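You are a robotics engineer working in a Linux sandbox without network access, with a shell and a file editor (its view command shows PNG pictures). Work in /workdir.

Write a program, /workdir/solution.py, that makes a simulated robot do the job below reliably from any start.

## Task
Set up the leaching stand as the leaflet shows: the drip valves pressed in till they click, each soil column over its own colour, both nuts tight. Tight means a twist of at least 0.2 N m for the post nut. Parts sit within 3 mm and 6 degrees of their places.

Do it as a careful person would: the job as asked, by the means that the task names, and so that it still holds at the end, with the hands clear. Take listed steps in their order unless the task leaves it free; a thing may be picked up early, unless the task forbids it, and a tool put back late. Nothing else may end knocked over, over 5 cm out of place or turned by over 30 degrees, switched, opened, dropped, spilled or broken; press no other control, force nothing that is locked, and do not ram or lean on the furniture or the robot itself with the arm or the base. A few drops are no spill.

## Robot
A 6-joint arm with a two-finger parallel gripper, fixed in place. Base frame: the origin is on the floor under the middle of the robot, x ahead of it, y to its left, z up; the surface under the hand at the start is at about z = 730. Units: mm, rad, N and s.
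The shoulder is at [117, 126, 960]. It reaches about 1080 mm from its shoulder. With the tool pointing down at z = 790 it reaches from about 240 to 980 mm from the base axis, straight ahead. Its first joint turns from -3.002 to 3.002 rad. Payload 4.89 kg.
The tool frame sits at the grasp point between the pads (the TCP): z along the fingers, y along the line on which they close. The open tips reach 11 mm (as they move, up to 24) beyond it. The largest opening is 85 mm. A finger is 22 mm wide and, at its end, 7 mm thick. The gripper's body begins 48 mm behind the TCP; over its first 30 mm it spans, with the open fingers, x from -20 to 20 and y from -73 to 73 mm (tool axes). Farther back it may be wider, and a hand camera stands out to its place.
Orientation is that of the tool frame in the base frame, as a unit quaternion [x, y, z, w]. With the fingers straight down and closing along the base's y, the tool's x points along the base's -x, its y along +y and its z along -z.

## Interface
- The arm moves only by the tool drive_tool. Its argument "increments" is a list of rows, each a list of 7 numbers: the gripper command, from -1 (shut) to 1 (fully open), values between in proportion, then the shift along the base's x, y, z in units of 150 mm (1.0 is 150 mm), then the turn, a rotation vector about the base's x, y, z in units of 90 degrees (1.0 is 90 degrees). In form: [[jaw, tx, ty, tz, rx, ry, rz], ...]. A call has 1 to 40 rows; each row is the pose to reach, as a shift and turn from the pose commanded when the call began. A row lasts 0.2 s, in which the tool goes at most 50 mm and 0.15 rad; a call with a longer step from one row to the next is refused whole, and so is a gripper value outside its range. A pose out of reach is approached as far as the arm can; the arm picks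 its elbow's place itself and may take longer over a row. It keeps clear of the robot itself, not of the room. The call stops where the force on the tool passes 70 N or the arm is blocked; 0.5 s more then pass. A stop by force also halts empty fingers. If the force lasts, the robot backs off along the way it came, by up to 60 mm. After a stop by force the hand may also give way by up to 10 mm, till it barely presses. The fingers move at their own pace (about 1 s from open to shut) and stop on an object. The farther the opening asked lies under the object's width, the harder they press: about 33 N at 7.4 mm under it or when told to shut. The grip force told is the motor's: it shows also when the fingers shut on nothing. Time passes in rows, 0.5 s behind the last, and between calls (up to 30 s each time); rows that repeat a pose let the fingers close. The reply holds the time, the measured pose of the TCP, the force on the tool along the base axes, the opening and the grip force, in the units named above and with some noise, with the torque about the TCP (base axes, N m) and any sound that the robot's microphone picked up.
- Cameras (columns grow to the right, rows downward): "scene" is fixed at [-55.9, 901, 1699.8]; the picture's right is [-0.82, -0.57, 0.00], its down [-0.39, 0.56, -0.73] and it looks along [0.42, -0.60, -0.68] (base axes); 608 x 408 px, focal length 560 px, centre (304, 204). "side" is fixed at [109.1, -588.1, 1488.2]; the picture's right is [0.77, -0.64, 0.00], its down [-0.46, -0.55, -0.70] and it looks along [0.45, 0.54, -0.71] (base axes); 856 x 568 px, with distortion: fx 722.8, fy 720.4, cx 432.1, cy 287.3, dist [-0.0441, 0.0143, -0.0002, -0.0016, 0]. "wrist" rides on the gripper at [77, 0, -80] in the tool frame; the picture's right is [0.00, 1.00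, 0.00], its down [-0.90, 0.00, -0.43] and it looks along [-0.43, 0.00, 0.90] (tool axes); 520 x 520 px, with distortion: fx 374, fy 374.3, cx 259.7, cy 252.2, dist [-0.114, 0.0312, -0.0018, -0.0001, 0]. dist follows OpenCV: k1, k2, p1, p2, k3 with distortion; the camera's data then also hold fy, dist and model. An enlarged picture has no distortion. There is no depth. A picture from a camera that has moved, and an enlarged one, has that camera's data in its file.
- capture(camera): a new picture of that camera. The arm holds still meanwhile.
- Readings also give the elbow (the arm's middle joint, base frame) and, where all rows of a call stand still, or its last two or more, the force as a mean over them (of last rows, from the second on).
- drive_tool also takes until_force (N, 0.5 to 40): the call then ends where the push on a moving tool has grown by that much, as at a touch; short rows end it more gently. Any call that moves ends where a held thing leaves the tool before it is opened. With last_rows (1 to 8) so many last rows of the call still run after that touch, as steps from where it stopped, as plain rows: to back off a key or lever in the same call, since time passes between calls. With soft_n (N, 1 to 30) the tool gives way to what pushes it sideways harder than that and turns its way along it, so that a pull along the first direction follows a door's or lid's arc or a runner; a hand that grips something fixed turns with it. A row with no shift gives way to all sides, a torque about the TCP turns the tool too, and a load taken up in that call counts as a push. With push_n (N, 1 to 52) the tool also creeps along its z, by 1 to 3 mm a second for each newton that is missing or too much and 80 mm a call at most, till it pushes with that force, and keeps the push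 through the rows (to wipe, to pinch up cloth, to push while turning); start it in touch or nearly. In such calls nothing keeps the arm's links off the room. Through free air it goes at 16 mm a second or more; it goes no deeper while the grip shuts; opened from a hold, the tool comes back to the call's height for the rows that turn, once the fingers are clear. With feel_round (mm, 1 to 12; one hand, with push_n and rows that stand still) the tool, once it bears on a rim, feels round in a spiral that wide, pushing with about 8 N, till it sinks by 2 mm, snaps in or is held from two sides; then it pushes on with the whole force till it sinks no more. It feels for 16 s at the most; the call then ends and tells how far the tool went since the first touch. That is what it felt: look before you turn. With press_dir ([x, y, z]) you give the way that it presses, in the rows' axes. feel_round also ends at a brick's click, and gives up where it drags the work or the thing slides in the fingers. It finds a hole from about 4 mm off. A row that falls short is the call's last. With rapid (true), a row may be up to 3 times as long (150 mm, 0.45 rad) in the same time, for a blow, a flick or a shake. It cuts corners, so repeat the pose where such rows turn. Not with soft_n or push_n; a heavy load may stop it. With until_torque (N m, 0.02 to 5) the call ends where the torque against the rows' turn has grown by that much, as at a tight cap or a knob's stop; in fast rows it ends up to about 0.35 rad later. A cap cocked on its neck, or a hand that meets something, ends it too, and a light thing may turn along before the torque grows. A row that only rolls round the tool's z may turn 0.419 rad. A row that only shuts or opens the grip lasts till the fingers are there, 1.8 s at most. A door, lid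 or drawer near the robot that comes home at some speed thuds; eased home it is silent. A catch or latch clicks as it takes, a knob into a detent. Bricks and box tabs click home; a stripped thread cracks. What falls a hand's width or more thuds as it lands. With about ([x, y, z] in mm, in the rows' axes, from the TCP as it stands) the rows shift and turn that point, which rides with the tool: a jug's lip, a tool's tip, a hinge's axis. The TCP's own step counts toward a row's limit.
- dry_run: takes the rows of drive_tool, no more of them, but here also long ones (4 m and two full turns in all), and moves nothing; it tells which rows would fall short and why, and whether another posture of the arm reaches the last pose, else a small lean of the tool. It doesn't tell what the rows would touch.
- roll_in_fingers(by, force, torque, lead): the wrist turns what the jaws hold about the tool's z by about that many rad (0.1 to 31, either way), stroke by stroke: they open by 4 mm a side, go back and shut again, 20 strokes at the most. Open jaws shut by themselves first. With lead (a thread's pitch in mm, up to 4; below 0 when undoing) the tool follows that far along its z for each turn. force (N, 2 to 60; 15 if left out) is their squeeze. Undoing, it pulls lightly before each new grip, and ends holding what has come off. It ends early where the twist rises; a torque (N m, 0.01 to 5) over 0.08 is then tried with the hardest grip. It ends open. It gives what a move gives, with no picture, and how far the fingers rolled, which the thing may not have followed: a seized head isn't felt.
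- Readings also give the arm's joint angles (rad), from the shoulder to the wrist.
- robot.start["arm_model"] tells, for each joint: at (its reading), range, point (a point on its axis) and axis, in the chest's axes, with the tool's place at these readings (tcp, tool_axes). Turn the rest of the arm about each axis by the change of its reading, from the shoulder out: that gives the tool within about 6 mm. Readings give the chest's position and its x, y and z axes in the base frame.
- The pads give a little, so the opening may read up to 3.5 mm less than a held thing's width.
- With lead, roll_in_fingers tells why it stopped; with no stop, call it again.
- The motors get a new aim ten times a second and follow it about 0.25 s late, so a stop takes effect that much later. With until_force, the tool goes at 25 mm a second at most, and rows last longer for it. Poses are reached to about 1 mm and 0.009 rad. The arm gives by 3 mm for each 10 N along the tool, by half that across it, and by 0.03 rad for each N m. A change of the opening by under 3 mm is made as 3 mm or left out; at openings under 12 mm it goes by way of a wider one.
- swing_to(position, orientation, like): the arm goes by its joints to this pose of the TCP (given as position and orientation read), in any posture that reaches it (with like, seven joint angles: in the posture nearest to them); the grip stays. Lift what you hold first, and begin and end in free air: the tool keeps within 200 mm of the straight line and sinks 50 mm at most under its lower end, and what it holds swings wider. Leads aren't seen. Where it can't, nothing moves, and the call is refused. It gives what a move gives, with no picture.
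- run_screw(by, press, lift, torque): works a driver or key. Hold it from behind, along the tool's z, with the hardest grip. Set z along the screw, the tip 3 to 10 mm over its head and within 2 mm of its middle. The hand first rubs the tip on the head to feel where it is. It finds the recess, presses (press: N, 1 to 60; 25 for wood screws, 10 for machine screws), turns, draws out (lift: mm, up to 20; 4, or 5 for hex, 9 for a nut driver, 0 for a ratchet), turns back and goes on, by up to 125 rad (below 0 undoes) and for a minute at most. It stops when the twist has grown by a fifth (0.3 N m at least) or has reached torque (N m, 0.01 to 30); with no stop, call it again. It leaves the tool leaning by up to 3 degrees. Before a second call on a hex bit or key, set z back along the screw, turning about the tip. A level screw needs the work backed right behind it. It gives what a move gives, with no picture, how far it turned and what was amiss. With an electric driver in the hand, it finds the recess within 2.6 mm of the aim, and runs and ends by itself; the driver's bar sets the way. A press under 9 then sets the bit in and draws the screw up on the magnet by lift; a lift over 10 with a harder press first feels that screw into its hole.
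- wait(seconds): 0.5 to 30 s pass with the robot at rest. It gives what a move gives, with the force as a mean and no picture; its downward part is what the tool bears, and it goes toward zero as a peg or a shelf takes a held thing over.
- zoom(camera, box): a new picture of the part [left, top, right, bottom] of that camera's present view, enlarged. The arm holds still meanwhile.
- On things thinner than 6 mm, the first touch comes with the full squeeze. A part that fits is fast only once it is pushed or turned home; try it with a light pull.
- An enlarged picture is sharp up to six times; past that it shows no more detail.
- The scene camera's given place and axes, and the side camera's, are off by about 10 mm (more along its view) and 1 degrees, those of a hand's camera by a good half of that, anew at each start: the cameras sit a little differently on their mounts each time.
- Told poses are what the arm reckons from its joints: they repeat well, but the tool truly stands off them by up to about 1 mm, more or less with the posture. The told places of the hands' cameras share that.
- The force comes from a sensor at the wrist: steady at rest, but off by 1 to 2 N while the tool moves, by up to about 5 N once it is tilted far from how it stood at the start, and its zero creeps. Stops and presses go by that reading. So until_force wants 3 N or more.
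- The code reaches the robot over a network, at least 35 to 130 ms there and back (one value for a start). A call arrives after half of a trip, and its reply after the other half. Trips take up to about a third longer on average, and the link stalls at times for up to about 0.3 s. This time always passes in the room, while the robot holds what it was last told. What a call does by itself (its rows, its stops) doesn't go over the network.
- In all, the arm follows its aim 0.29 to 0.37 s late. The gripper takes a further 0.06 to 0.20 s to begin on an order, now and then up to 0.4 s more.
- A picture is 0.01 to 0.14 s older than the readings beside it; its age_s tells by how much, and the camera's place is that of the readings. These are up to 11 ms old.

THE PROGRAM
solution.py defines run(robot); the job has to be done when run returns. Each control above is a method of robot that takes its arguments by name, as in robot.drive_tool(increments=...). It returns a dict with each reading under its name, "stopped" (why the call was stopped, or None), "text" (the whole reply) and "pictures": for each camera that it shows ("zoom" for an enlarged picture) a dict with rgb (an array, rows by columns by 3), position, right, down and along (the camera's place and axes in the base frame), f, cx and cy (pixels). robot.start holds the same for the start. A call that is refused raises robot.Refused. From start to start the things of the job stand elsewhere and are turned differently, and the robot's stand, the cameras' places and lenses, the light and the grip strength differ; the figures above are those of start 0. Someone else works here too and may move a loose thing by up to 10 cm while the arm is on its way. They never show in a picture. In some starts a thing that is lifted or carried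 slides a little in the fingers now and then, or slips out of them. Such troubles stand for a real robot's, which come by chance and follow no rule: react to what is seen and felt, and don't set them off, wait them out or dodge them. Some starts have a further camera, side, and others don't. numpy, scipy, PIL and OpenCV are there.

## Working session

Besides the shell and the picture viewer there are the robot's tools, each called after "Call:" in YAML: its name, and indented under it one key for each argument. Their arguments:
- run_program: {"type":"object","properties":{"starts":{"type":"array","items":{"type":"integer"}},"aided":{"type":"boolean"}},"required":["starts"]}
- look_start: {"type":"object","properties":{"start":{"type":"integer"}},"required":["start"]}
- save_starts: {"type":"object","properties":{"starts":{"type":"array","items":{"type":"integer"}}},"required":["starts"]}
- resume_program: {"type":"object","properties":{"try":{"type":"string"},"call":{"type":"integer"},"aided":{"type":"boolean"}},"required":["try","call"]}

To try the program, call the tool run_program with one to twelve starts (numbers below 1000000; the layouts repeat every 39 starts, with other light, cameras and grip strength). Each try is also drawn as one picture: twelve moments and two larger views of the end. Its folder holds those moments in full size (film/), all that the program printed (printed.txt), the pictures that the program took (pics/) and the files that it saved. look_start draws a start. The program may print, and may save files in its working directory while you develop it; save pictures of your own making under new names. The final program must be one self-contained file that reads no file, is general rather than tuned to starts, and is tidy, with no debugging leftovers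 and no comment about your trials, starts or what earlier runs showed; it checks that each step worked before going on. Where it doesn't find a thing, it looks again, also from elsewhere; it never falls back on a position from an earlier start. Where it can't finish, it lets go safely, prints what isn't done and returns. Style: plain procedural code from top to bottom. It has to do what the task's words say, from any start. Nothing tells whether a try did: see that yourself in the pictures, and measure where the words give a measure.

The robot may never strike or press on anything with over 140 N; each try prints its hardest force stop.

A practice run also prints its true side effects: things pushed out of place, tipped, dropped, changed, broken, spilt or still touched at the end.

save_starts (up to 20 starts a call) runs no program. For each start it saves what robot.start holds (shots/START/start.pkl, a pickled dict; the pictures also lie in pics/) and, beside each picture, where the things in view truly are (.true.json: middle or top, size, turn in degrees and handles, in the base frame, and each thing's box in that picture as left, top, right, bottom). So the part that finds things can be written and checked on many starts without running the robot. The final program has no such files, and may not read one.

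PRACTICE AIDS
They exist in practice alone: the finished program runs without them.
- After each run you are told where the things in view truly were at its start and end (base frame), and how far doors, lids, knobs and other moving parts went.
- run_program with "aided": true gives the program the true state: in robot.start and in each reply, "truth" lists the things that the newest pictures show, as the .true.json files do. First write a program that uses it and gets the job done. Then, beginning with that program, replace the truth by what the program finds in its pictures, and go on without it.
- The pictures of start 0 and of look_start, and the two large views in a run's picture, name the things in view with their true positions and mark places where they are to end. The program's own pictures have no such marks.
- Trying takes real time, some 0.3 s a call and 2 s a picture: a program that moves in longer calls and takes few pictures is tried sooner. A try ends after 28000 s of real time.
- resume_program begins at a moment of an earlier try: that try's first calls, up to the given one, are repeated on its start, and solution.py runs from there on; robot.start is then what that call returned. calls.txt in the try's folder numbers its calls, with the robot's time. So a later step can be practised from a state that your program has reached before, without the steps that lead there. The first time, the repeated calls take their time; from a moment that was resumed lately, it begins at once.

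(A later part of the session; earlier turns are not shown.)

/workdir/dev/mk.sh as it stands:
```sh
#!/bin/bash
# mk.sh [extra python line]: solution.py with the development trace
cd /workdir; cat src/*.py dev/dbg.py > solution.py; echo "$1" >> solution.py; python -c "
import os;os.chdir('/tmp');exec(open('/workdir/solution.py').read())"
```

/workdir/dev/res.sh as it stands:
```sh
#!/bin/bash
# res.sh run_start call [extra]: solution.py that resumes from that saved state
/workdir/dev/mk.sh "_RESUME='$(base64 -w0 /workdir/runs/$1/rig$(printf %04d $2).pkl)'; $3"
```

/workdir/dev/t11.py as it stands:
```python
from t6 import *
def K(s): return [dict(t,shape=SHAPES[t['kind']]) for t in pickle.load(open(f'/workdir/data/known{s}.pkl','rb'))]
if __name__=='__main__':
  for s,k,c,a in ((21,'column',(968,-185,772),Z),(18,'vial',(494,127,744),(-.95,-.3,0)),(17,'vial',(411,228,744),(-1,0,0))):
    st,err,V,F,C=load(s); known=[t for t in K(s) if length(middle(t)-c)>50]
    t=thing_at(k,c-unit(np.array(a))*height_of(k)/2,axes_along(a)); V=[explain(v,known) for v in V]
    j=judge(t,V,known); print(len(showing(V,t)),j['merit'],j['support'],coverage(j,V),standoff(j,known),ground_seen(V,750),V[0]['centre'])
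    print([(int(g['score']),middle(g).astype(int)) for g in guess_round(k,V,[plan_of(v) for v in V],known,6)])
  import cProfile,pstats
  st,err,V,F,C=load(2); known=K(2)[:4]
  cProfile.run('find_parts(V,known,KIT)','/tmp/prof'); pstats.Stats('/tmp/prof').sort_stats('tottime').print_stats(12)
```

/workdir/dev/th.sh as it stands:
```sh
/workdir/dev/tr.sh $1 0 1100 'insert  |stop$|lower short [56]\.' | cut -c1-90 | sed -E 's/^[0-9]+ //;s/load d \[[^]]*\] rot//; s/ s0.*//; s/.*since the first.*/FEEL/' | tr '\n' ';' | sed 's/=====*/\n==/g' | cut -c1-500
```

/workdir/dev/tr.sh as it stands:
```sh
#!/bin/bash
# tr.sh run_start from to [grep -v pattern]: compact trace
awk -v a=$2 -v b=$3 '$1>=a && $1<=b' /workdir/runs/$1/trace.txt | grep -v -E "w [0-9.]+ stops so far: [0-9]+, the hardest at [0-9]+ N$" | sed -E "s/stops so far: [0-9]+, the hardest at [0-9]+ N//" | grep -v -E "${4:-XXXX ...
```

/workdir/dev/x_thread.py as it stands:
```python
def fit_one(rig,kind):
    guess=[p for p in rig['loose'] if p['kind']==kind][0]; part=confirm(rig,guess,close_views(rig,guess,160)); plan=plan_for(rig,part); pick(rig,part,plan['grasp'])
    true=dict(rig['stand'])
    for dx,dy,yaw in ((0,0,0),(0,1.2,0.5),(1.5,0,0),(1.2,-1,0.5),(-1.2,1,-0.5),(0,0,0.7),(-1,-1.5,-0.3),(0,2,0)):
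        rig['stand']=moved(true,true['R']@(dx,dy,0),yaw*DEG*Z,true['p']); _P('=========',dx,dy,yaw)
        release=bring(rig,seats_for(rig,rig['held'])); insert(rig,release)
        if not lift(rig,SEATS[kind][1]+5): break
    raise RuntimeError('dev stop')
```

```bash
cd /workdir; dev/th.sh 028_start17; n=$(grep "fit_one  guide" runs/021_start22/trace.txt | awk '{print $1}'); echo $n; dev/res.sh 021_start22 $n && cat dev/x_thread.py >> solution.py
```

```text
relocate_stand ;fit stand d [-1.2 .5 0] rot [0 0 -.7];relocate_stand ;fit stand d [0 .1 0] rot [0 0 .1];confirm <valve bar [595.4 337.1 750.4] ax[0 1 100] m0.77;pick valve bar {c0.1 p[595.4 337.3 767.5] tilt0 o54};pick -> True;
== 0 0 0; .2; -.0;thread_bar ; -.1;thread_bar -> True; -.0;insert -> True;
== 0 1.2 .5; .1; .0;thread_bar ; -2.4; -1.2; -1.3; -.5; .0;thread_bar -> True; -.1;insert -> True;
== 1.5 0 0; .0; .0;thread_bar ; -.0; -.9; -.3;thread_bar -> True; .0;insert -> True;
== 1.2 -1 .5; .3; -.1;thread_bar ; .6;thread_bar -> True; .2;insert -> True;
== -1.2 1 -.5; -1.0; -.0;thread_bar ; .9; -.0;lower short 4.8 [534.7 .7 881.4]; .2; 1.5; .2;thread_bar -> True; -.0;insert -> True;
== 0 0 .7; -.0; .0;thread_bar ; -.0;thread_bar -> True;lower short 32.5 [534.5 -.1 819.1];FEEL; -.4;insert -> True;
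== -1 -1.5 -.3; .4; .1;thread_bar ;lower short 26.3 [533. .3 878.1]; .0; -.2; .0; -.2;lower short 4.9 [532.2 -.6 878.4]; .4; 1.0; 1.3; .9; .1;thread_bar -> True; .0;insert -> True;
== 0 2 0; .0; -.0;thread_bar ; -.0; .0;lower short 3.3 [536.5 -.7 878.6]; -.7; -.9; -.7; -.5; -.9; -.0; -.0;thread_bar -> True; -.0;insert -> True;put_down ; -.6;lower short 8.8 [597.8 336.8 755.4];
691
```

Call:
resume_program:
  try: "021_start22"
  call: 691

```text
start 22: the program ran to its end; ended at 2040 s after 343 calls; force stops 0; side effects: none; picture: runs/029_start22/film.png
truly, at the start (base frame, mm): leaching stand middle [675.0, -7.0, 807.0], turned -146.0 degrees; collecting vial middle [508.0, 242.0, 765.0], turned 6.0 degrees; collecting vial middle [674.0, 192.0, 765.0], turned 164.0 degrees; collecting vial middle [483.0, 154.0, 745.0], turned -5.0 degrees; collecting vial middle [767.0, 184.0, 765.0], turned -56.0 degrees; valve bar middle [648.0, 326.0, 751.0], turned -3.0 degrees; guide bar middle [652.0, 396.0, 750.0], turned -3.0 degrees; red soil column middle [606.0, -370.0, 761.0], turned -41.0 degrees; reservoir cup middle [522.0, -380.0, 758.0], turned 61.0 degrees; yellow soil column middle [726.0, -181.0, 779.0], turned 160.0 degrees; reservoir cup middle [780.0, -233.0, 758.0], turned -8.0 degrees; green soil column middle [710.0, -361.0, 779.0], turned 0.0 degrees; reservoir cup middle [609.0, -285.0, 758.0], turned 155.0 degrees; blue soil column middle [769.0, -304.0, 779.0], turned 173.0 degrees; reservoir cup middle [495.0, -291.0, 758.0], turned -112.0 degrees; drip valve middle [712.0, -282.0, 748.0], turned -166.0 degrees
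truly, at the end (base frame, mm): leaching stand middle [673.0, -7.0, 807.0], turned -146.0 degrees; collecting vial middle [605.0, -54.0, 766.0], turned 60.0 degrees; collecting vial middle [696.0, 8.0, 766.0], turned -141.0 degrees; collecting vial middle [741.0, 39.0, 766.0], turned -103.0 degrees; collecting vial middle [651.0, -23.0, 766.0], turned -1.0 degrees; valve bar middle [673.0, -8.0, 808.0], turned 34.0 degrees; guide bar middle [674.0, -10.0, 880.0], turned 34.0 degrees; red soil column middle [606.0, -370.0, 761.0], turned -41.0 degrees; reservoir cup middle [522.0, -380.0, 758.0], turned 61.0 degrees; yellow soil column middle [726.0, -181.0, 779.0], turned 160.0 degrees; reservoir cup middle [780.0, -233.0, 758.0], turned -8.0 degrees; green soil column middle [710.0, -361.0, 779.0], turned 0.0 degrees; reservoir cup middle [609.0, -285.0, 758.0], turned 155.0 degrees; blue soil column middle [616.0, 243.0, 750.0], turned 157.0 degrees; reservoir cup middle [495.0, -291.0, 758.0], turned -112.0 degrees; drip valve middle [650.0, -23.0, 819.0], turned -112.0 degrees
Stopped: dev stop. Not fitted: guide bar, nut, nut, column, column, column, column, cup, cup, cup, cup.
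calls 342 sim 2040.4 real 1095 cpu 70 None
```

```bash
cd /workdir; dev/th.sh 029_start22; echo; for s in 5 9 14 16 21 22; do echo "== $s"; dev/tr.sh 021_start$s 100 2000 | grep -E "push|put_down|False|FAILED|EMPTY|survey|relocate|LOST|first touch" | cut -c1-110 | head -30; done
```

```text
relocate_stand ;fit stand d [.2 0 0] rot [0 0 0];relocate_stand ;fit stand d [0 0 0] rot [0 0 0];relocate_stand ;fit stand d [0 .1 0] rot [0 0 0];relocate_stand ;fit stand d [-.1 -.1 0] rot [0 0 0];confirm <guide bar [652.6 396.2 750] ax[0 -8 100] m0.81;pick guide bar {c0.2 p[652.6 395. 765.2] tilt4 o58};pick -> True;
== 0 0 0; .2; -.0;thread_bar ; 1.2; 2.0; .3;thread_bar -> True; .0;insert -> True;
== 0 1.2 .5; -.2; .0;thread_bar ; .9; 2.2; .2;thread_bar -> True; -.2;insert -> True;
== 1.5 0 0; .0; -.0;thread_bar ; .3;thread_bar -> True; .0;insert -> True;
== 1.2 -1 .5; .0; .1;thread_bar ; -.1;thread_bar -> True; .3;insert -> True;
== -1.2 1 -.5; .1; -.1;thread_bar ; -.3;thread_bar -> True; .2;insert -> True;
== 0 0 .7; -.1; .0;thread_bar ; .1; -.3; .2; .0; 1.8; 1.6; 1.2; 2.1; 1.4; 2.0; 1.1; 1.9; .9; .1;thread_bar -> False;insert -> False;
== -1 -1.5 -.3; -.1; .0;thread_bar ; .0; .1; .1; .6; -.1; .4; .4; .6; .5; .5; 2.3; 1.0; 1.5; 1.4;thread_bar -> False;insert -> False;
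== 0 2 0; .0; .2;thread_bar ; .1; -.2; .0; .2; .9; 1.7; .7;thread_bar -> True; -.3;insert -> True;put_down ;lower short 160.5 [667.9 -13.2 730];

== 5
266 . [711.6 36.1 786.5] F [-.2 -1.1 6.3] w 29.6 the tool went since the first touch: [.3, -1.7, -12.5] | stop
347 . [724.5 39.7 836.3] F [.7 .5 6.9] w 19.2 the tool went since the first touch: [1.3, -.3, -6.2] | stopped 
446 put_down 
514 shift_aside -> False
528 put_down 
561 put_down 
704 tighten_nut -130.0 False
747 tighten_nut 130.0 False
923 insert -> False
923 relocate_stand 
952 . [716.6 90.5 913.3] F [.2 -.8 5.7] w 23.2 the tool went since the first touch: [-.4, -4.1, -33.9] | stopp
== 9
344 . [615.9 82.9 838.6] F [-3.1 -2.4 6.2] w 19.1 the tool went since the first touch: [-1.1, -.9, .0] | stopp
384 put_down 
425 . [658.2 47.3 838.3] F [-3.1 -2.5 4.8] w 19.1 the tool went since the first touch: [.0, -.4, -6.5] | stopp
470 put_down 
558 put_down 
707 tighten_nut -130.0 False
755 tighten_nut 130.0 False
912 put_down 
== 14
197 put_down 
412 put_down 
453 pick -> False
497 press_valve -> False
505 seat valve -82.5 EMPTY
505 relocate_stand 
524 seat valve -82.5 EMPTY
607 put_down 
700 put_down 
793 . [693.4 112.7 891.] F [-.6 .2 6.] w 40.5 the tool went since the first touch: [.4, .4, -1.7]
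796 insert -> False
796 relocate_stand 
843 . [694.8 112.2 891.] F [-2. -.6 2.6] w 40.0 the tool went since the first touch: [1.0, .9, -19.2] | stoppe
887 tighten_nut -130.0 False
918 put_down 
964 tighten_nut 130.0 False
== 16
326 put_down 
415 put_down 
459 . [653.5 96.9 841.9] F [-1.2 -2. 4.7] w 19.4 the tool went since the first touch: [.0, .5, -5.3] | stopped
502 put_down 
575 shift_aside -> False
599 pick -> False
606 shift_aside -> False
620 put_down 
622 TRAVEL FAILED [632.4 297.7 904.9] [588.9 348.5 762.3] 59.98204438636444
632 shift_aside -> False
656 pick -> False
663 shift_aside -> False
678 put_down 
699 shift_aside -> False
699 push <valve [715.7 -159.9 747.8] ax[1 -100 -1] m0.69 s0.69 T[.3 -.1 .2]> {c3.3 p[675.6 -137.6 757.2] tilt0
719 confirm LOST <valve [713.4 -170.5 747.8] ax[-3 -100 -1] m0.69 s0.69 T[4.6 -8.5 .2]>
726 shift_aside -> False
726 push <valve [717.6 -179.2 747.8] ax[-29 -96 -1] m0.65 s0.65 T[.4 .2 .2]> {c1.6 p[680 -211.7 757.1] tilt0 o
750 confirm LOST <valve [717.6 -179.2 747.8] ax[-29 -96 -1] m0.65 s0.65 T[-.6 22.2 .2]>
763 put_down 
906 tighten_nut -130.0 False
956 tighten_nut 130.0 False
1106 seat column 27.5 EMPTY
1106 survey 
1239 put_down 
1261 confirm LOST <column [556.9 354.5 750.2] ax[21 98 0] m0.57 s0.60 T[-6.9 1.5 -.2]>
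== 21
373 put_down 
394 confirm LOST <valve [655.6 339.5 748.1] ax[-95 30 -1] m0.70 s0.74>
438 . [682.4 59.6 838.9] F [-.8 .9 6.2] w 20.0 the tool went since the first touch: [.2, -.1, -5.9] | stopped 
476 put_down 
556 shift_aside -> False
556 push <valve [884.8 -132.1 747.6] ax[-32 -95 -1] m0.72 s0.72> {c6.4 p[858. -110.8 763.1] tilt0 o41}
579 confirm LOST <valve [884.8 -132.1 747.6] ax[-32 -95 -1] m0.72 s0.72>
596 put_down 
647 press_valve -> False
655 seat valve -82.5 EMPTY
655 relocate_stand 
673 seat valve -82.5 EMPTY
703 put_down 
849 tighten_nut 130.0 False
897 tighten_nut -130.0 False
== 22
441 put_down 
521 shift_aside -> False
538 put_down 
560 shift_aside -> False
574 put_down 
606 put_down 
628 confirm LOST <valve [644.6 125.8 740.7] ax[56 83 0] m0.66 s0.66>
759 . [781.9 66.5 908.7] F [-1.1 .2 6.8] w 26.2 the tool went since the first touch: [-1.1, .1, -3.3] | stoppe
765 tighten_nut -130.0 False
815 tighten_nut 130.0 False
945 . [735.3 28.3 912.1] F [-1.2 -1.8 4.2] w 23.2 the tool went since the first touch: [-.2, -.8, -31.0] | sto
```

```bash
cd /workdir; dev/tr.sh 021_start14 399 560 | cut -c1-150 | head -60; echo; dev/tr.sh 021_start21 586 705 | cut -c1-150 | head -50
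```

```text
399 seat valve -27.5 [.1 .6 .1] tilt .9 s0.62 T[.5 .3 -.1]
399 fit_one valve
405 confirm <valve [699.1 -165.4 747.9] ax[92 40 0] m0.74 s0.74>
405 make_room valve 
405 shift_aside valve 
405 pick valve {c0.6 p[701.9 -164.3 765.] tilt0 o38}
412 pick -> True
412 put_down 
416 load d [.2 0 .1] rot .1 s0.61 T-
421 . [593.5 315.9 764.7] F [-.1 -.1 .8] w 19.5 stop
423 . [593.5 315.9 764.7] F [0 -.3 .6] w 19.5 stop
423 lower short 7.9 [594. 316.3 756.8]
425 shift_aside -> True
425 fit_one valve
432 confirm <valve [597.7 317.5 748.1] ax[-90 43 -2] m0.39 s0.39>
432 pick valve {c2.0 p[586.6 322.8 765.6] tilt46 o38}
438 fit valve d [1.3 3.1 0] rot [0 0 8.3] s0.72
440 search_near [616.6 308.4 748.5]
453 missing {} cpu 0
453 pick -> False
453 fit_one valve
459 confirm <valve [598.6 318.9 746.6] ax[-88 47 0] m0.38 s0.38>
459 pick valve {c2.2 p[591. 322.9 766.] tilt29 o38}
462 fit valve d [1.6 1.1 0] rot [0 0 10.5] s0.68
465 pick -> True
469 load d [-.6 0 -.5] rot .2 s0.71 T-
469 insert {c1.9 p[609.5 140.2 838.] tilt59 o34}
474 load d [.3 0 .2] rot .7 s0.72 T-
479 . [609.8 140.4 841.1] F [-.5 -1.1 -.2] w 19.5 stop
481 . [609.3 140.1 838.8] F [-.4 -1.5 .9] w 19.5 stop
483 . [609.3 140.2 838.3] F [.4 -1.5 1.3] w 19.5 stop
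485 . [609.5 140.2 838.] F [.1 -1.5 1.8] w 19.5 stop
485 lower short 2.9 [609.7 140.6 835.1]
486 load d [-.2 0 -.1] rot -.2 s0.72 T-
486 insert -> True
487 . [609.5 140.2 838.1] F [0 -1.5 0] w 34.0 heard: thud
488 finish_seat valve -82.5
488 press_valve -82.5
497 press_valve -> False
505 seat valve -82.5 EMPTY
505 relocate_stand 
518 fit stand d [.1 -.1 0] rot [0 0 0] s0.57
524 seat valve -82.5 EMPTY
524 search_near [610.7 121.6 798.]
537 new <valve [704.3 251.1 739.7] ax[63 -78 1] m0.60 s0.60>
537 missing {} cpu 0
537 fit_one valve
544 confirm <valve [704. 251.6 739.8] ax[64 -77 -1] m0.69 s0.69>
544 pick valve {c3.8 p[709.6 244.8 761.3] tilt30 o27}
552 pick -> True
556 load d [.4 0 .3] rot 2.0 s0.71 T-
556 insert {c1.9 p[609.4 142.8 838.] tilt58 o34}

596 pick -> True
596 put_down 
600 load d [.4 0 .2] rot -.0 s0.64 T-
603 . [681. 331.5 764.1] F [1.2 -.6 -.3] w 7.6 stop
605 . [681.2 331.5 764.] F [1.4 -.8 -.4] w 7.6 stop
605 lower short 6.9 [680.4 331.5 757.1]
607 shift_aside -> True
607 fit_one valve
614 confirm <valve [656.7 339.3 748.2] ax[-95 30 0] m0.72 s0.72>
614 pick valve {c1.9 p[645.1 342.9 766.] tilt45 o38}
621 pick -> True
625 load d [.6 0 .5] rot .0 s0.73 T-
625 insert {c1.1 p[825.4 -1.2 841.4] tilt44 o34}
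627 load d [0 0 0] rot .0 s0.75 T-
629 . [824.6 -1.6 842.3] F [0 2.3 2.5] w 19.1 stop
631 . [824.5 -1.7 842.4] F [0 2. 1.8] w 19.1 stop
631 lower short 4.0 [825.1 -1.1 838.4]
632 load d [0 0 0] rot .0 s0.73 T-
632 insert -> True
634 finish_seat valve -82.5
634 press_valve -82.5
642 . [832.6 16.9 867.5] F [1. .3 1.1] w .0 stop
647 press_valve -> False
655 seat valve -82.5 EMPTY
655 relocate_stand 
667 fit stand d [.2 .1 0] rot [0 0 0] s0.60
673 seat valve -82.5 EMPTY
673 search_near [832.6 16.3 798.]
686 new <valve [747.2 -140 746.9] ax[57 -82 11] m0.32 s0.63>
686 missing {} cpu 1
686 fit_one valve
692 confirm <valve [746.2 -140.1 748.6] ax[57 -82 -1] m0.69 s0.69>
692 make_room valve 
692 shift_aside valve 
692 pick valve {c1.0 p[745.1 -138.6 765.8] tilt0 o38}
703 pick -> True
703 put_down 
```

```bash
cd /workdir/dev; C=3 S=0.8 python rv.py 021_start14 429 474 486 021_start21 627 632 652; ./tr.sh 021_start14 556 586 | cut -c1-130
```

```text
556 load d [.4 0 .3] rot 2.0 s0.71 T-
556 insert {c1.9 p[609.4 142.8 838.] tilt58 o34}
561 load d [0 0 0] rot .1 s0.73 T-
563 . [609.4 142.4 839.2] F [.2 -1. 1.3] w 19.5 stop
565 . [609.3 142.5 838.8] F [-.4 -.9 1.6] w 19.5 stop
567 . [609.3 142.4 837.7] F [-.2 -1. -1.9] w 19.5 stop
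570 load d [-.2 0 -.2] rot -.2 s0.72 T-
570 insert -> True
572 finish_seat valve -82.5
572 press_valve -82.5
578 . [610.3 121.6 869.2] F [-.5 -.8 0] w .0 stop
585 . [610.7 121.6 863.8] F [-3.8 -.2 14.2] w .0 heard: snap
585 press_valve -> True
```

View /workdir/pics/m.png

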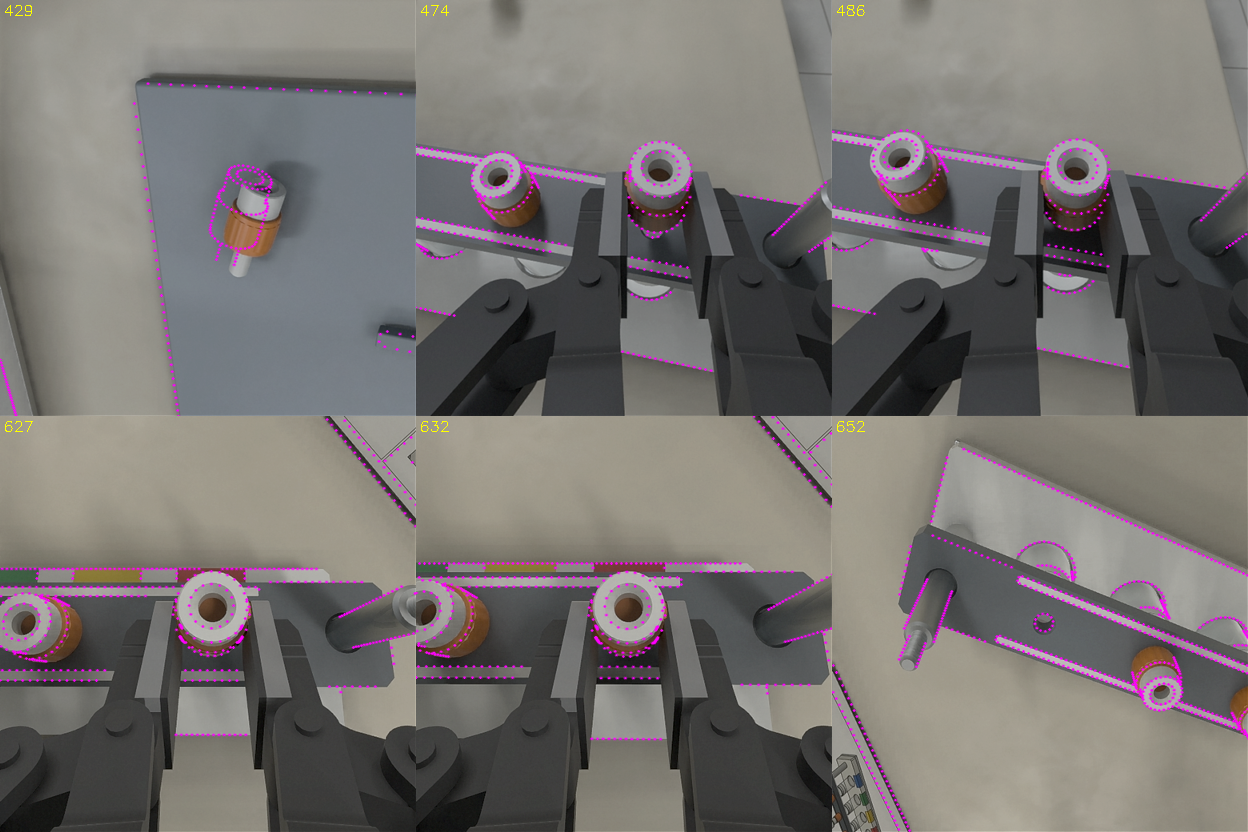

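```bash
cd /workdir; sed -n 195,306p src/d_search.py; cat dev/t13.py
```

```text
    return [height for height in heights + [TABLE] if height > covered]


def guess_round(kind, views, plans, known, count):
    """Likely poses of round parts of a kind, from each view's plan of evidence."""
    corner, extent = ground_seen(views, TABLE + 20)
    axes, heights = rest_poses(kind)
    telltale = sorted(set(map(PLANES.index, SHAPES[kind]["tints"]))) or list(range(8))
    guesses = []
    reach = 30 if kind == "column" else TILE
    centres = corner + [(x, y, 0) for x, y in product(*(np.arange(0, size, CELL * TILE) for size in extent))]
    in_view = [in_picture(view, project(view, centres)[0], 8) for view in views]
    for k, centre in enumerate(centres):
        showing, lively = [], 0
        for view, (plan, origin), shown in zip(views, plans, in_view):
            if shown[k]:
                u, v = ((centre - origin)[:2] / CELL).astype(int).clip(reach, PLAN - reach)
                showing.append((view, plan, origin))
                lively += (plan[telltale, v - reach:v + reach, u - reach:u + reach] > 20).sum() > 12 * len(telltale)
        for floor in floors_near(known, centre, 24) if lively > 0.3 * len(showing) else ():
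            centre[2] = floor
            scores = sum(tile_scores(kind, *entry, centre) for entry in showing) / (len(showing) + 0.7)
            for pose in np.argsort(-scores.max((1, 2)))[:4]:
                v, u = np.unravel_index(scores[pose].argmax(), (TILE, TILE))
                place = centre + ((u - TILE // 2) * CELL, (v - TILE // 2) * CELL, heights[pose])
                if scores[pose, v, u] > 0:
                    guesses.append((scores[pose, v, u], place - axes[pose] * height_of(kind) / 2, axes_along(axes[pose])))
    return best_guesses(kind, guesses, count, 2, known)


def plan_of(view):
    origin = aim_of(view, TABLE + 28) - (PLAN * CELL / 2, PLAN * CELL / 2, 0)
    return from_above(view, evidence(view), origin, CELL, (PLAN, PLAN)).astype(np.int8), origin


def neighbours(known, thing, reach):
    return [other for other in known if other is not thing and distance_to(other, middle(thing)) < reach]


def showing(views, thing, border=0):
    return [view for view in views if not is_round(thing) or in_picture(view, project(view, middle(thing))[0], border)]


def coverage(thing, views):
    """The share of the thing that two pictures show; what only one shows counts by half."""
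    points = to_world(thing, thing["shape"]["points"])
    return np.mean(np.minimum(sum(in_picture(view, project(view, points)[0]) / 2 for view in views), 1))


def standoff(part, known, floor=TABLE):
    """The least distance of a part from the table and other things; below zero where it would be inside them."""
    points = to_world(part, np.vstack([skin(part["kind"]), Z * height_of(part["kind"]) / 2]))
    return min([points[:, 2].min() - floor] + [distance_to(other, points).min() for other in known])


def judge(guess, views, known):
    """The guess fitted to the views, with its merit: how well its outline, tints and rest agree with them."""
    views = showing(views, guess)
    if guess["kind"] not in KIT:
        thing = fit(guess, views, known, (9, 5, 3, 1.5), ON_TABLE)
        return dict(thing, merit=thing["support"] * coverage(thing, views))
    others = neighbours(known, guess, 70 if is_round(guess) else 170)
    thing = fit(guess, views, others, (6, 3.5) if is_round(guess) else (9, 5), (20, 20, 0.05, 0.002, 0.002, 0.5))
    thing = fit(thing, views, others, (2.5, 1.5) if tilt_of(guess["R"]) < 0.05 and is_round(guess) else (5, 3, 1.5))
    if is_round(thing) and tilt_of(thing["R"]) < 6 * DEG:
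        thing = fit(dict(thing, R=np.eye(3)), views, others, (2.5, 1.5), (5, 5, 5, 1e-4, 1e-4, 1e-4))
    shares = tint_shares(thing, views)
    if thing["kind"] == "column":
        thing["colour"] = max(COLOURS, key=shares.get)
    expected = 0.15 if thing["kind"] == "valve" and abs(thing["R"][2, 2]) > 0.9 else 0.6
    tinted = min(1.0, 0.2 + shares[None] / expected) if thing["shape"]["tints"] else 1.0
    resting = np.clip(1.3 - abs(standoff(thing, others)) / 6, 0.3, 1)
    likely = 0.3 if length(thing["p"][:2]) > 1150 else 0.75 if thing["R"][2, 2] < -0.8 else 1.0
    return dict(thing, merit=thing["support"] * tinted * resting * likely * coverage(thing, views))


def accept(guesses, views, known, wanted, least):
    """Fits the guesses and gives the best ones that have a place of their own, as many of each kind as wanted."""
    taken = []
    for thing in sorted((judge(guess, views, known) for guess in guesses), key=lambda thing: -thing["merit"]):
        room = sum(other["kind"] == thing["kind"] for other in taken) < wanted[thing["kind"]]
        apart = all(length(middle(thing) - middle(other)) > 13 for other in taken) and standoff(thing, taken, 0) > -5
        if room and apart and thing["merit"] > least:
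            taken.append(thing)
    return taken


def find_bars(views, known, wanted, least):
    views = [explain(view, known) for view in views]
    rests = (12,) if least > 0.4 else (0, 25, 45, 70, 105)
    guesses = [guess for kind in wanted for rest in rests for guess in guess_flat(kind, views, TABLE + rest, 4)]
    return accept(guesses, views, known, wanted, least)


def find_rounds(views, known, wanted, least):
    views = [without_long_edges(explain(view, known)) for view in views]
    plans, spare = [plan_of(view) for view in views], 16 if least > 0.35 else 40
    guesses = [guess for kind in wanted for guess in guess_round(kind, views, plans, known, spare + 3 * wanted[kind])]
    return accept(guesses, views, known, wanted, least)


def find_parts(views, known, wanted, lowest_merit):
    """Searches the views for so many parts of each kind: the plain ones first, then the rest in what these leave."""
    found, bars, rounds = [], ("valve bar", "guide bar"), ("column", "valve", "cup", "nut", "vial")
    for kinds, least in ((bars, 0.5), (rounds[:3], 0.42), (bars, 0.35), (rounds, 0.38), (rounds, 0.3), (rounds, 0.2)):
        short = {kind: wanted.get(kind, 0) - sum(part["kind"] == kind for part in found) for kind in kinds}
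        short = {kind: count for kind, count in short.items() if count > 0}
        if short and least >= lowest_merit:
            found += (find_bars if kinds is bars else find_rounds)(views, known + found, short, least)
    return found


from t11 import *
ORDER=(('vial',STATIONS),('valve bar',(0,)),('valve',STATIONS),('guide bar',(0,)),('nut',POSTS),('column',STATIONS),('cup',STATIONS))
for s in map(int,sys.argv[1:]):
    W=K(s); st=W[0]; msg='%d:'%s; t00=time.time(); mats=[t for t in W if 'mat' in t['kind']]
    for kind,xs in ORDER:
        xs=list(xs); parts=sorted([t for t in W if t['kind']==kind],key=lambda t:t['R'][2,2]); fails=0
        while parts:
            t=parts.pop(0); others=[o for o in W if o is not t]; maps=relief(others)
            X_=[STATIONS[COLOURS.index(t['colour'])]] if kind=='column' else xs
            t0=time.time(); pl=plan_move(t,[seat_of(st,kind,x,SEATS[kind][2]) for x in X_],maps)
            if pl['cost']>99 and fails<len(parts): parts.append(t); fails+=1; continue
            fails=0
            if pl['cost']>99:
                r=plan_move(t,resting_places(kind,[],mats,maps),maps); x=X_[0]
                if r['cost']<99: how='%s%.1f'%('END' if r['grasp']['width']>40 else 'relay',r['grasp']['cost'])
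                else:
                    q=plan_push(t,others); q0=plan_push(t,W[:4]); how="push%.1f(%.1f)"%(q["cost"],q0["cost"])
                    if next(grasps(t,relief(W[:4])),None): how+=' BLOCKER'
                msg+=' [%s %s%s]'%(kind,middle(t).astype(int) if 'push' in how else '',how)
            else:
                g,r=pl['grasp'],pl['release']; x=r['goal']['station']
                if g['cost']+r['cost']>6.5: msg+=' (%s %.1f/%d %.1f/%d)'%(kind,g['cost'],tool_tilt(g['R'])/DEG,r['cost'],tool_tilt(r['R'])/DEG)
            if x in xs: xs.remove(x)
            W=others+[seat_of(st,kind,x)]
    print(msg,int(time.time()-t00),flush=True)
```

```bash
cd /workdir; dev/tr.sh 021_start16 568 700 | cut -c1-130 | head -50; echo; dev/tr.sh 021_start16 1090 1232 | cut -c1-130 | head -20; echo; dev/tr.sh 021_start5 905 960 | cut -c1-130; echo;  dev/tr.sh 021_start22 596 645 | cut -c1-130
```

```text
568 seat valve 27.5 [.7 .7 0] tilt .5 s0.60 T-
568 fit_one valve
575 confirm <valve [715.9 -159.8 747.7] ax[1 -100 0] m0.69 s0.69 T[.1 -.2 .3]>
575 make_room valve 
575 shift_aside valve 
575 shift_aside -> False
581 confirm <column [734.1 -219. 779.] ax[0 0 100] m0.59 s0.59 T[-.1 0 0]>
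581 shift_aside column 
581 pick column {c2.5 p[734.1 -236.2 813.1] tilt60 o42}
584 fit column d [-.1 3.5 0] rot [0 0 0] s0.55
586 search_near [734.1 -219. 737.5]
599 missing {} cpu 0
599 pick -> False
599 shift_aside -> True
599 fit_one valve
606 confirm <valve [715.6 -159.5 747.9] ax[1 -100 0] m0.64 s0.64 T[.4 -.5 .1]>
606 make_room valve 
606 shift_aside valve 
606 shift_aside -> False
612 confirm <column [733.7 -219.2 779.2] ax[0 0 100] m0.60 s0.60 T[.3 .2 -.2]>
612 shift_aside column 
612 pick column {c1.2 p[721.3 -219.2 812.1] tilt29 o42}
620 pick -> True
620 put_down 
622 . [632.4 297.7 904.9] F [-2.2 -1.8 -.5] w .0 heard: thud, thud | stopped in row 17: the held thing left the tool; the commande
622 TRAVEL FAILED [632.4 297.7 904.9] [588.9 348.5 762.3] 59.98204438636444
624 shift_aside -> True
624 fit_one valve
632 confirm <valve [715.8 -159.9 747.4] ax[1 -100 -1] m0.67 s0.67 T[.2 -.1 .6]>
632 make_room valve 
632 shift_aside valve 
632 shift_aside -> False
638 confirm <column [756.6 -117.1 771.4] ax[0 0 100] m0.58 s0.58 T[.4 .1 .6]>
638 shift_aside column 
638 pick column {c2.5 p[756.6 -134.4 805.5] tilt60 o42}
641 fit column d [.1 3.5 0] rot [0 0 0] s0.65
643 search_near [756.6 -117.1 729.9]
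656 missing {'column': 1} cpu 2
656 pick -> False
656 shift_aside -> True
656 fit_one valve
663 confirm <valve [715.7 -159.5 747.8] ax[1 -100 0] m0.66 s0.66 T[.3 -.5 .2]>
663 make_room valve 
663 shift_aside valve 
663 shift_aside -> False
669 confirm <column [756.6 -117. 771.2] ax[0 0 100] m0.58 s0.58 T[.4 0 .8]>
669 shift_aside column 
669 pick column {c1.2 p[744.2 -117. 804.1] tilt29 o42}
678 pick -> True
678 put_down 

1090 load d [.1 0 .1] rot -.0 s0.60 T[-.3 -.2 .6]
1090 insert -> True
1092 finish_seat column -27.5
1100 seat column -27.5 [-1. -.9 -.1] tilt 1.4 s0.56 T[-.1 .1 -.3]
1100 fit_one column
1106 seat column 27.5 EMPTY
1106 survey 
1226 new <column [724. 316.9 740] ax[100 -6 -1] m0.39 s0.44 T[0 -.9 2.]>
1226 missing {} cpu 13
1226 fit_one column
1232 confirm <column [724. 316.6 741.8] ax[100 -5 -2] m0.57 s0.57 T[0 -.6 .2]>
1232 make_room column 
1232 shift_aside column 
1232 pick column {c2.0 p[753.6 311.9 760.2] tilt10 o42}

905 pick -> True
910 load d [.2 0 .1] rot .0 s0.71 T[0 -.5 -.4]
910 insert {c1.1 p[709.3 96. 911.2] tilt45 o38}
912 load d [-.5 0 -.4] rot -1.0 s0.74 T[-.7 -.9 .2]
917 . [709.3 95.5 942.8] F [.7 .4 -.6] w 23.2 stop
920 . [709.2 96.2 911.3] F [1.4 -.3 .3] w 23.2 stop
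922 . [709.2 96.3 911.2] F [1.2 -.2 .1] w 23.2 stop
922 lower short 3.1 [709.3 96. 908.1]
923 load d [.6 0 8.5] rot 8.3 s0.80 T[-.2 6.3 5.8]
923 insert -> False
923 relocate_stand 
937 fit stand d [-.3 -.1 0] rot [0 0 .1] s0.40
942 load d [.1 0 .1] rot -.0 s0.82 T[1.9 4.5 6.4]
942 insert {c0.8 p[717.2 94.3 919.3] tilt37 o38}
944 load d [.2 0 .1] rot -.0 s0.82 T[2.5 4.8 6.1]
949 . [717.2 94.6 947.2] F [1.2 .1 0] w 23.2 stop
951 . [717.2 94.6 947.2] F [1.1 0 .4] w 23.2 stop
951 lower short 30.9 [717.6 94.5 916.3]
952 . [716.6 90.5 913.3] F [.2 -.8 5.7] w 23.2 the tool went since the first touch: [-.4, -4.1, -33.9] | stopped in row 3: it sank
954 load d [-.7 0 -.7] rot .0 s0.82 T[1.8 2.7 6.1]
954 insert -> True
956 finish_seat column -27.5

606 pick -> True
606 put_down 
611 load d [-.6 0 -.5] rot .0 s0.66 T-
616 . [642.3 127.4 756.] F [.2 -.8 -.7] w 41.4 stop
618 . [642.3 127.4 756.] F [.9 -.4 -.9] w 41.4 stop
618 lower short 8.7 [642.6 127.5 747.3]
620 shift_aside -> True
620 fit_one valve
628 confirm LOST <valve [644.6 125.8 740.7] ax[56 83 0] m0.66 s0.66>
628 search_near [632.8 108.4 740.8]
640 new <valve [630.3 135. 739.5] ax[55 83 2] m0.57 s0.57>
640 missing {} cpu 1
640 fit_one valve
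```

```bash
cd /workdir/dev; C=4 S=0.7 python rv.py 021_start16 641 021_start5 912 923 942; cat t23.py
```

```text
from rv import *
# replay of in-hand looks against truth
E={}
for run in sorted(glob.glob('/workdir/runs/%s_start*'%sys.argv[1])):
    name=os.path.basename(run); held=None; key=None
    L=[int(l.split()[0]) for l in open(run+'/trace.txt') if 'load d' in l]
    nb=0
    for n in L:
        v=RV(name,n)[0]; r=v['rig']; k=tuple(r['held']['taken_at'][0])
        if 'bar' in r['held']['kind']:
            nb+=1
            if nb>8: continue
        if k==key: r['held']=held
        key=k; c0=carried(r); c=fit_load(r,v); held=r['held']=between_pads(r,c); c=carried(r)
        T=v['truth']; T=T['things'] if isinstance(T,dict) else T or []
        e=[np.array(t['centre'])-middle(c) for t in T if t['name'].endswith(c['kind'])]
        e=min(e+[99*Z],key=length); d=(middle(c)-middle(c0))@r['R']; rot=length(np.cross(c['R'][:,2],c0['R'][:,2]))/DEG
        if length(e)<25: E.setdefault(c['kind'],[]).append(length(e))
        if 1.8<length(e)<25 or length(d)>1.5 or rot>2: print(name,n,c['kind'],'d',d.round(1),'rot %.1f s%.2f'%(rot,c['support']),'err',(e@r['R']).round(1) if length(e)<25 else '-')
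for k,e in E.items(): print(k,len(e),np.percentile(e,[50,90,100]))
```

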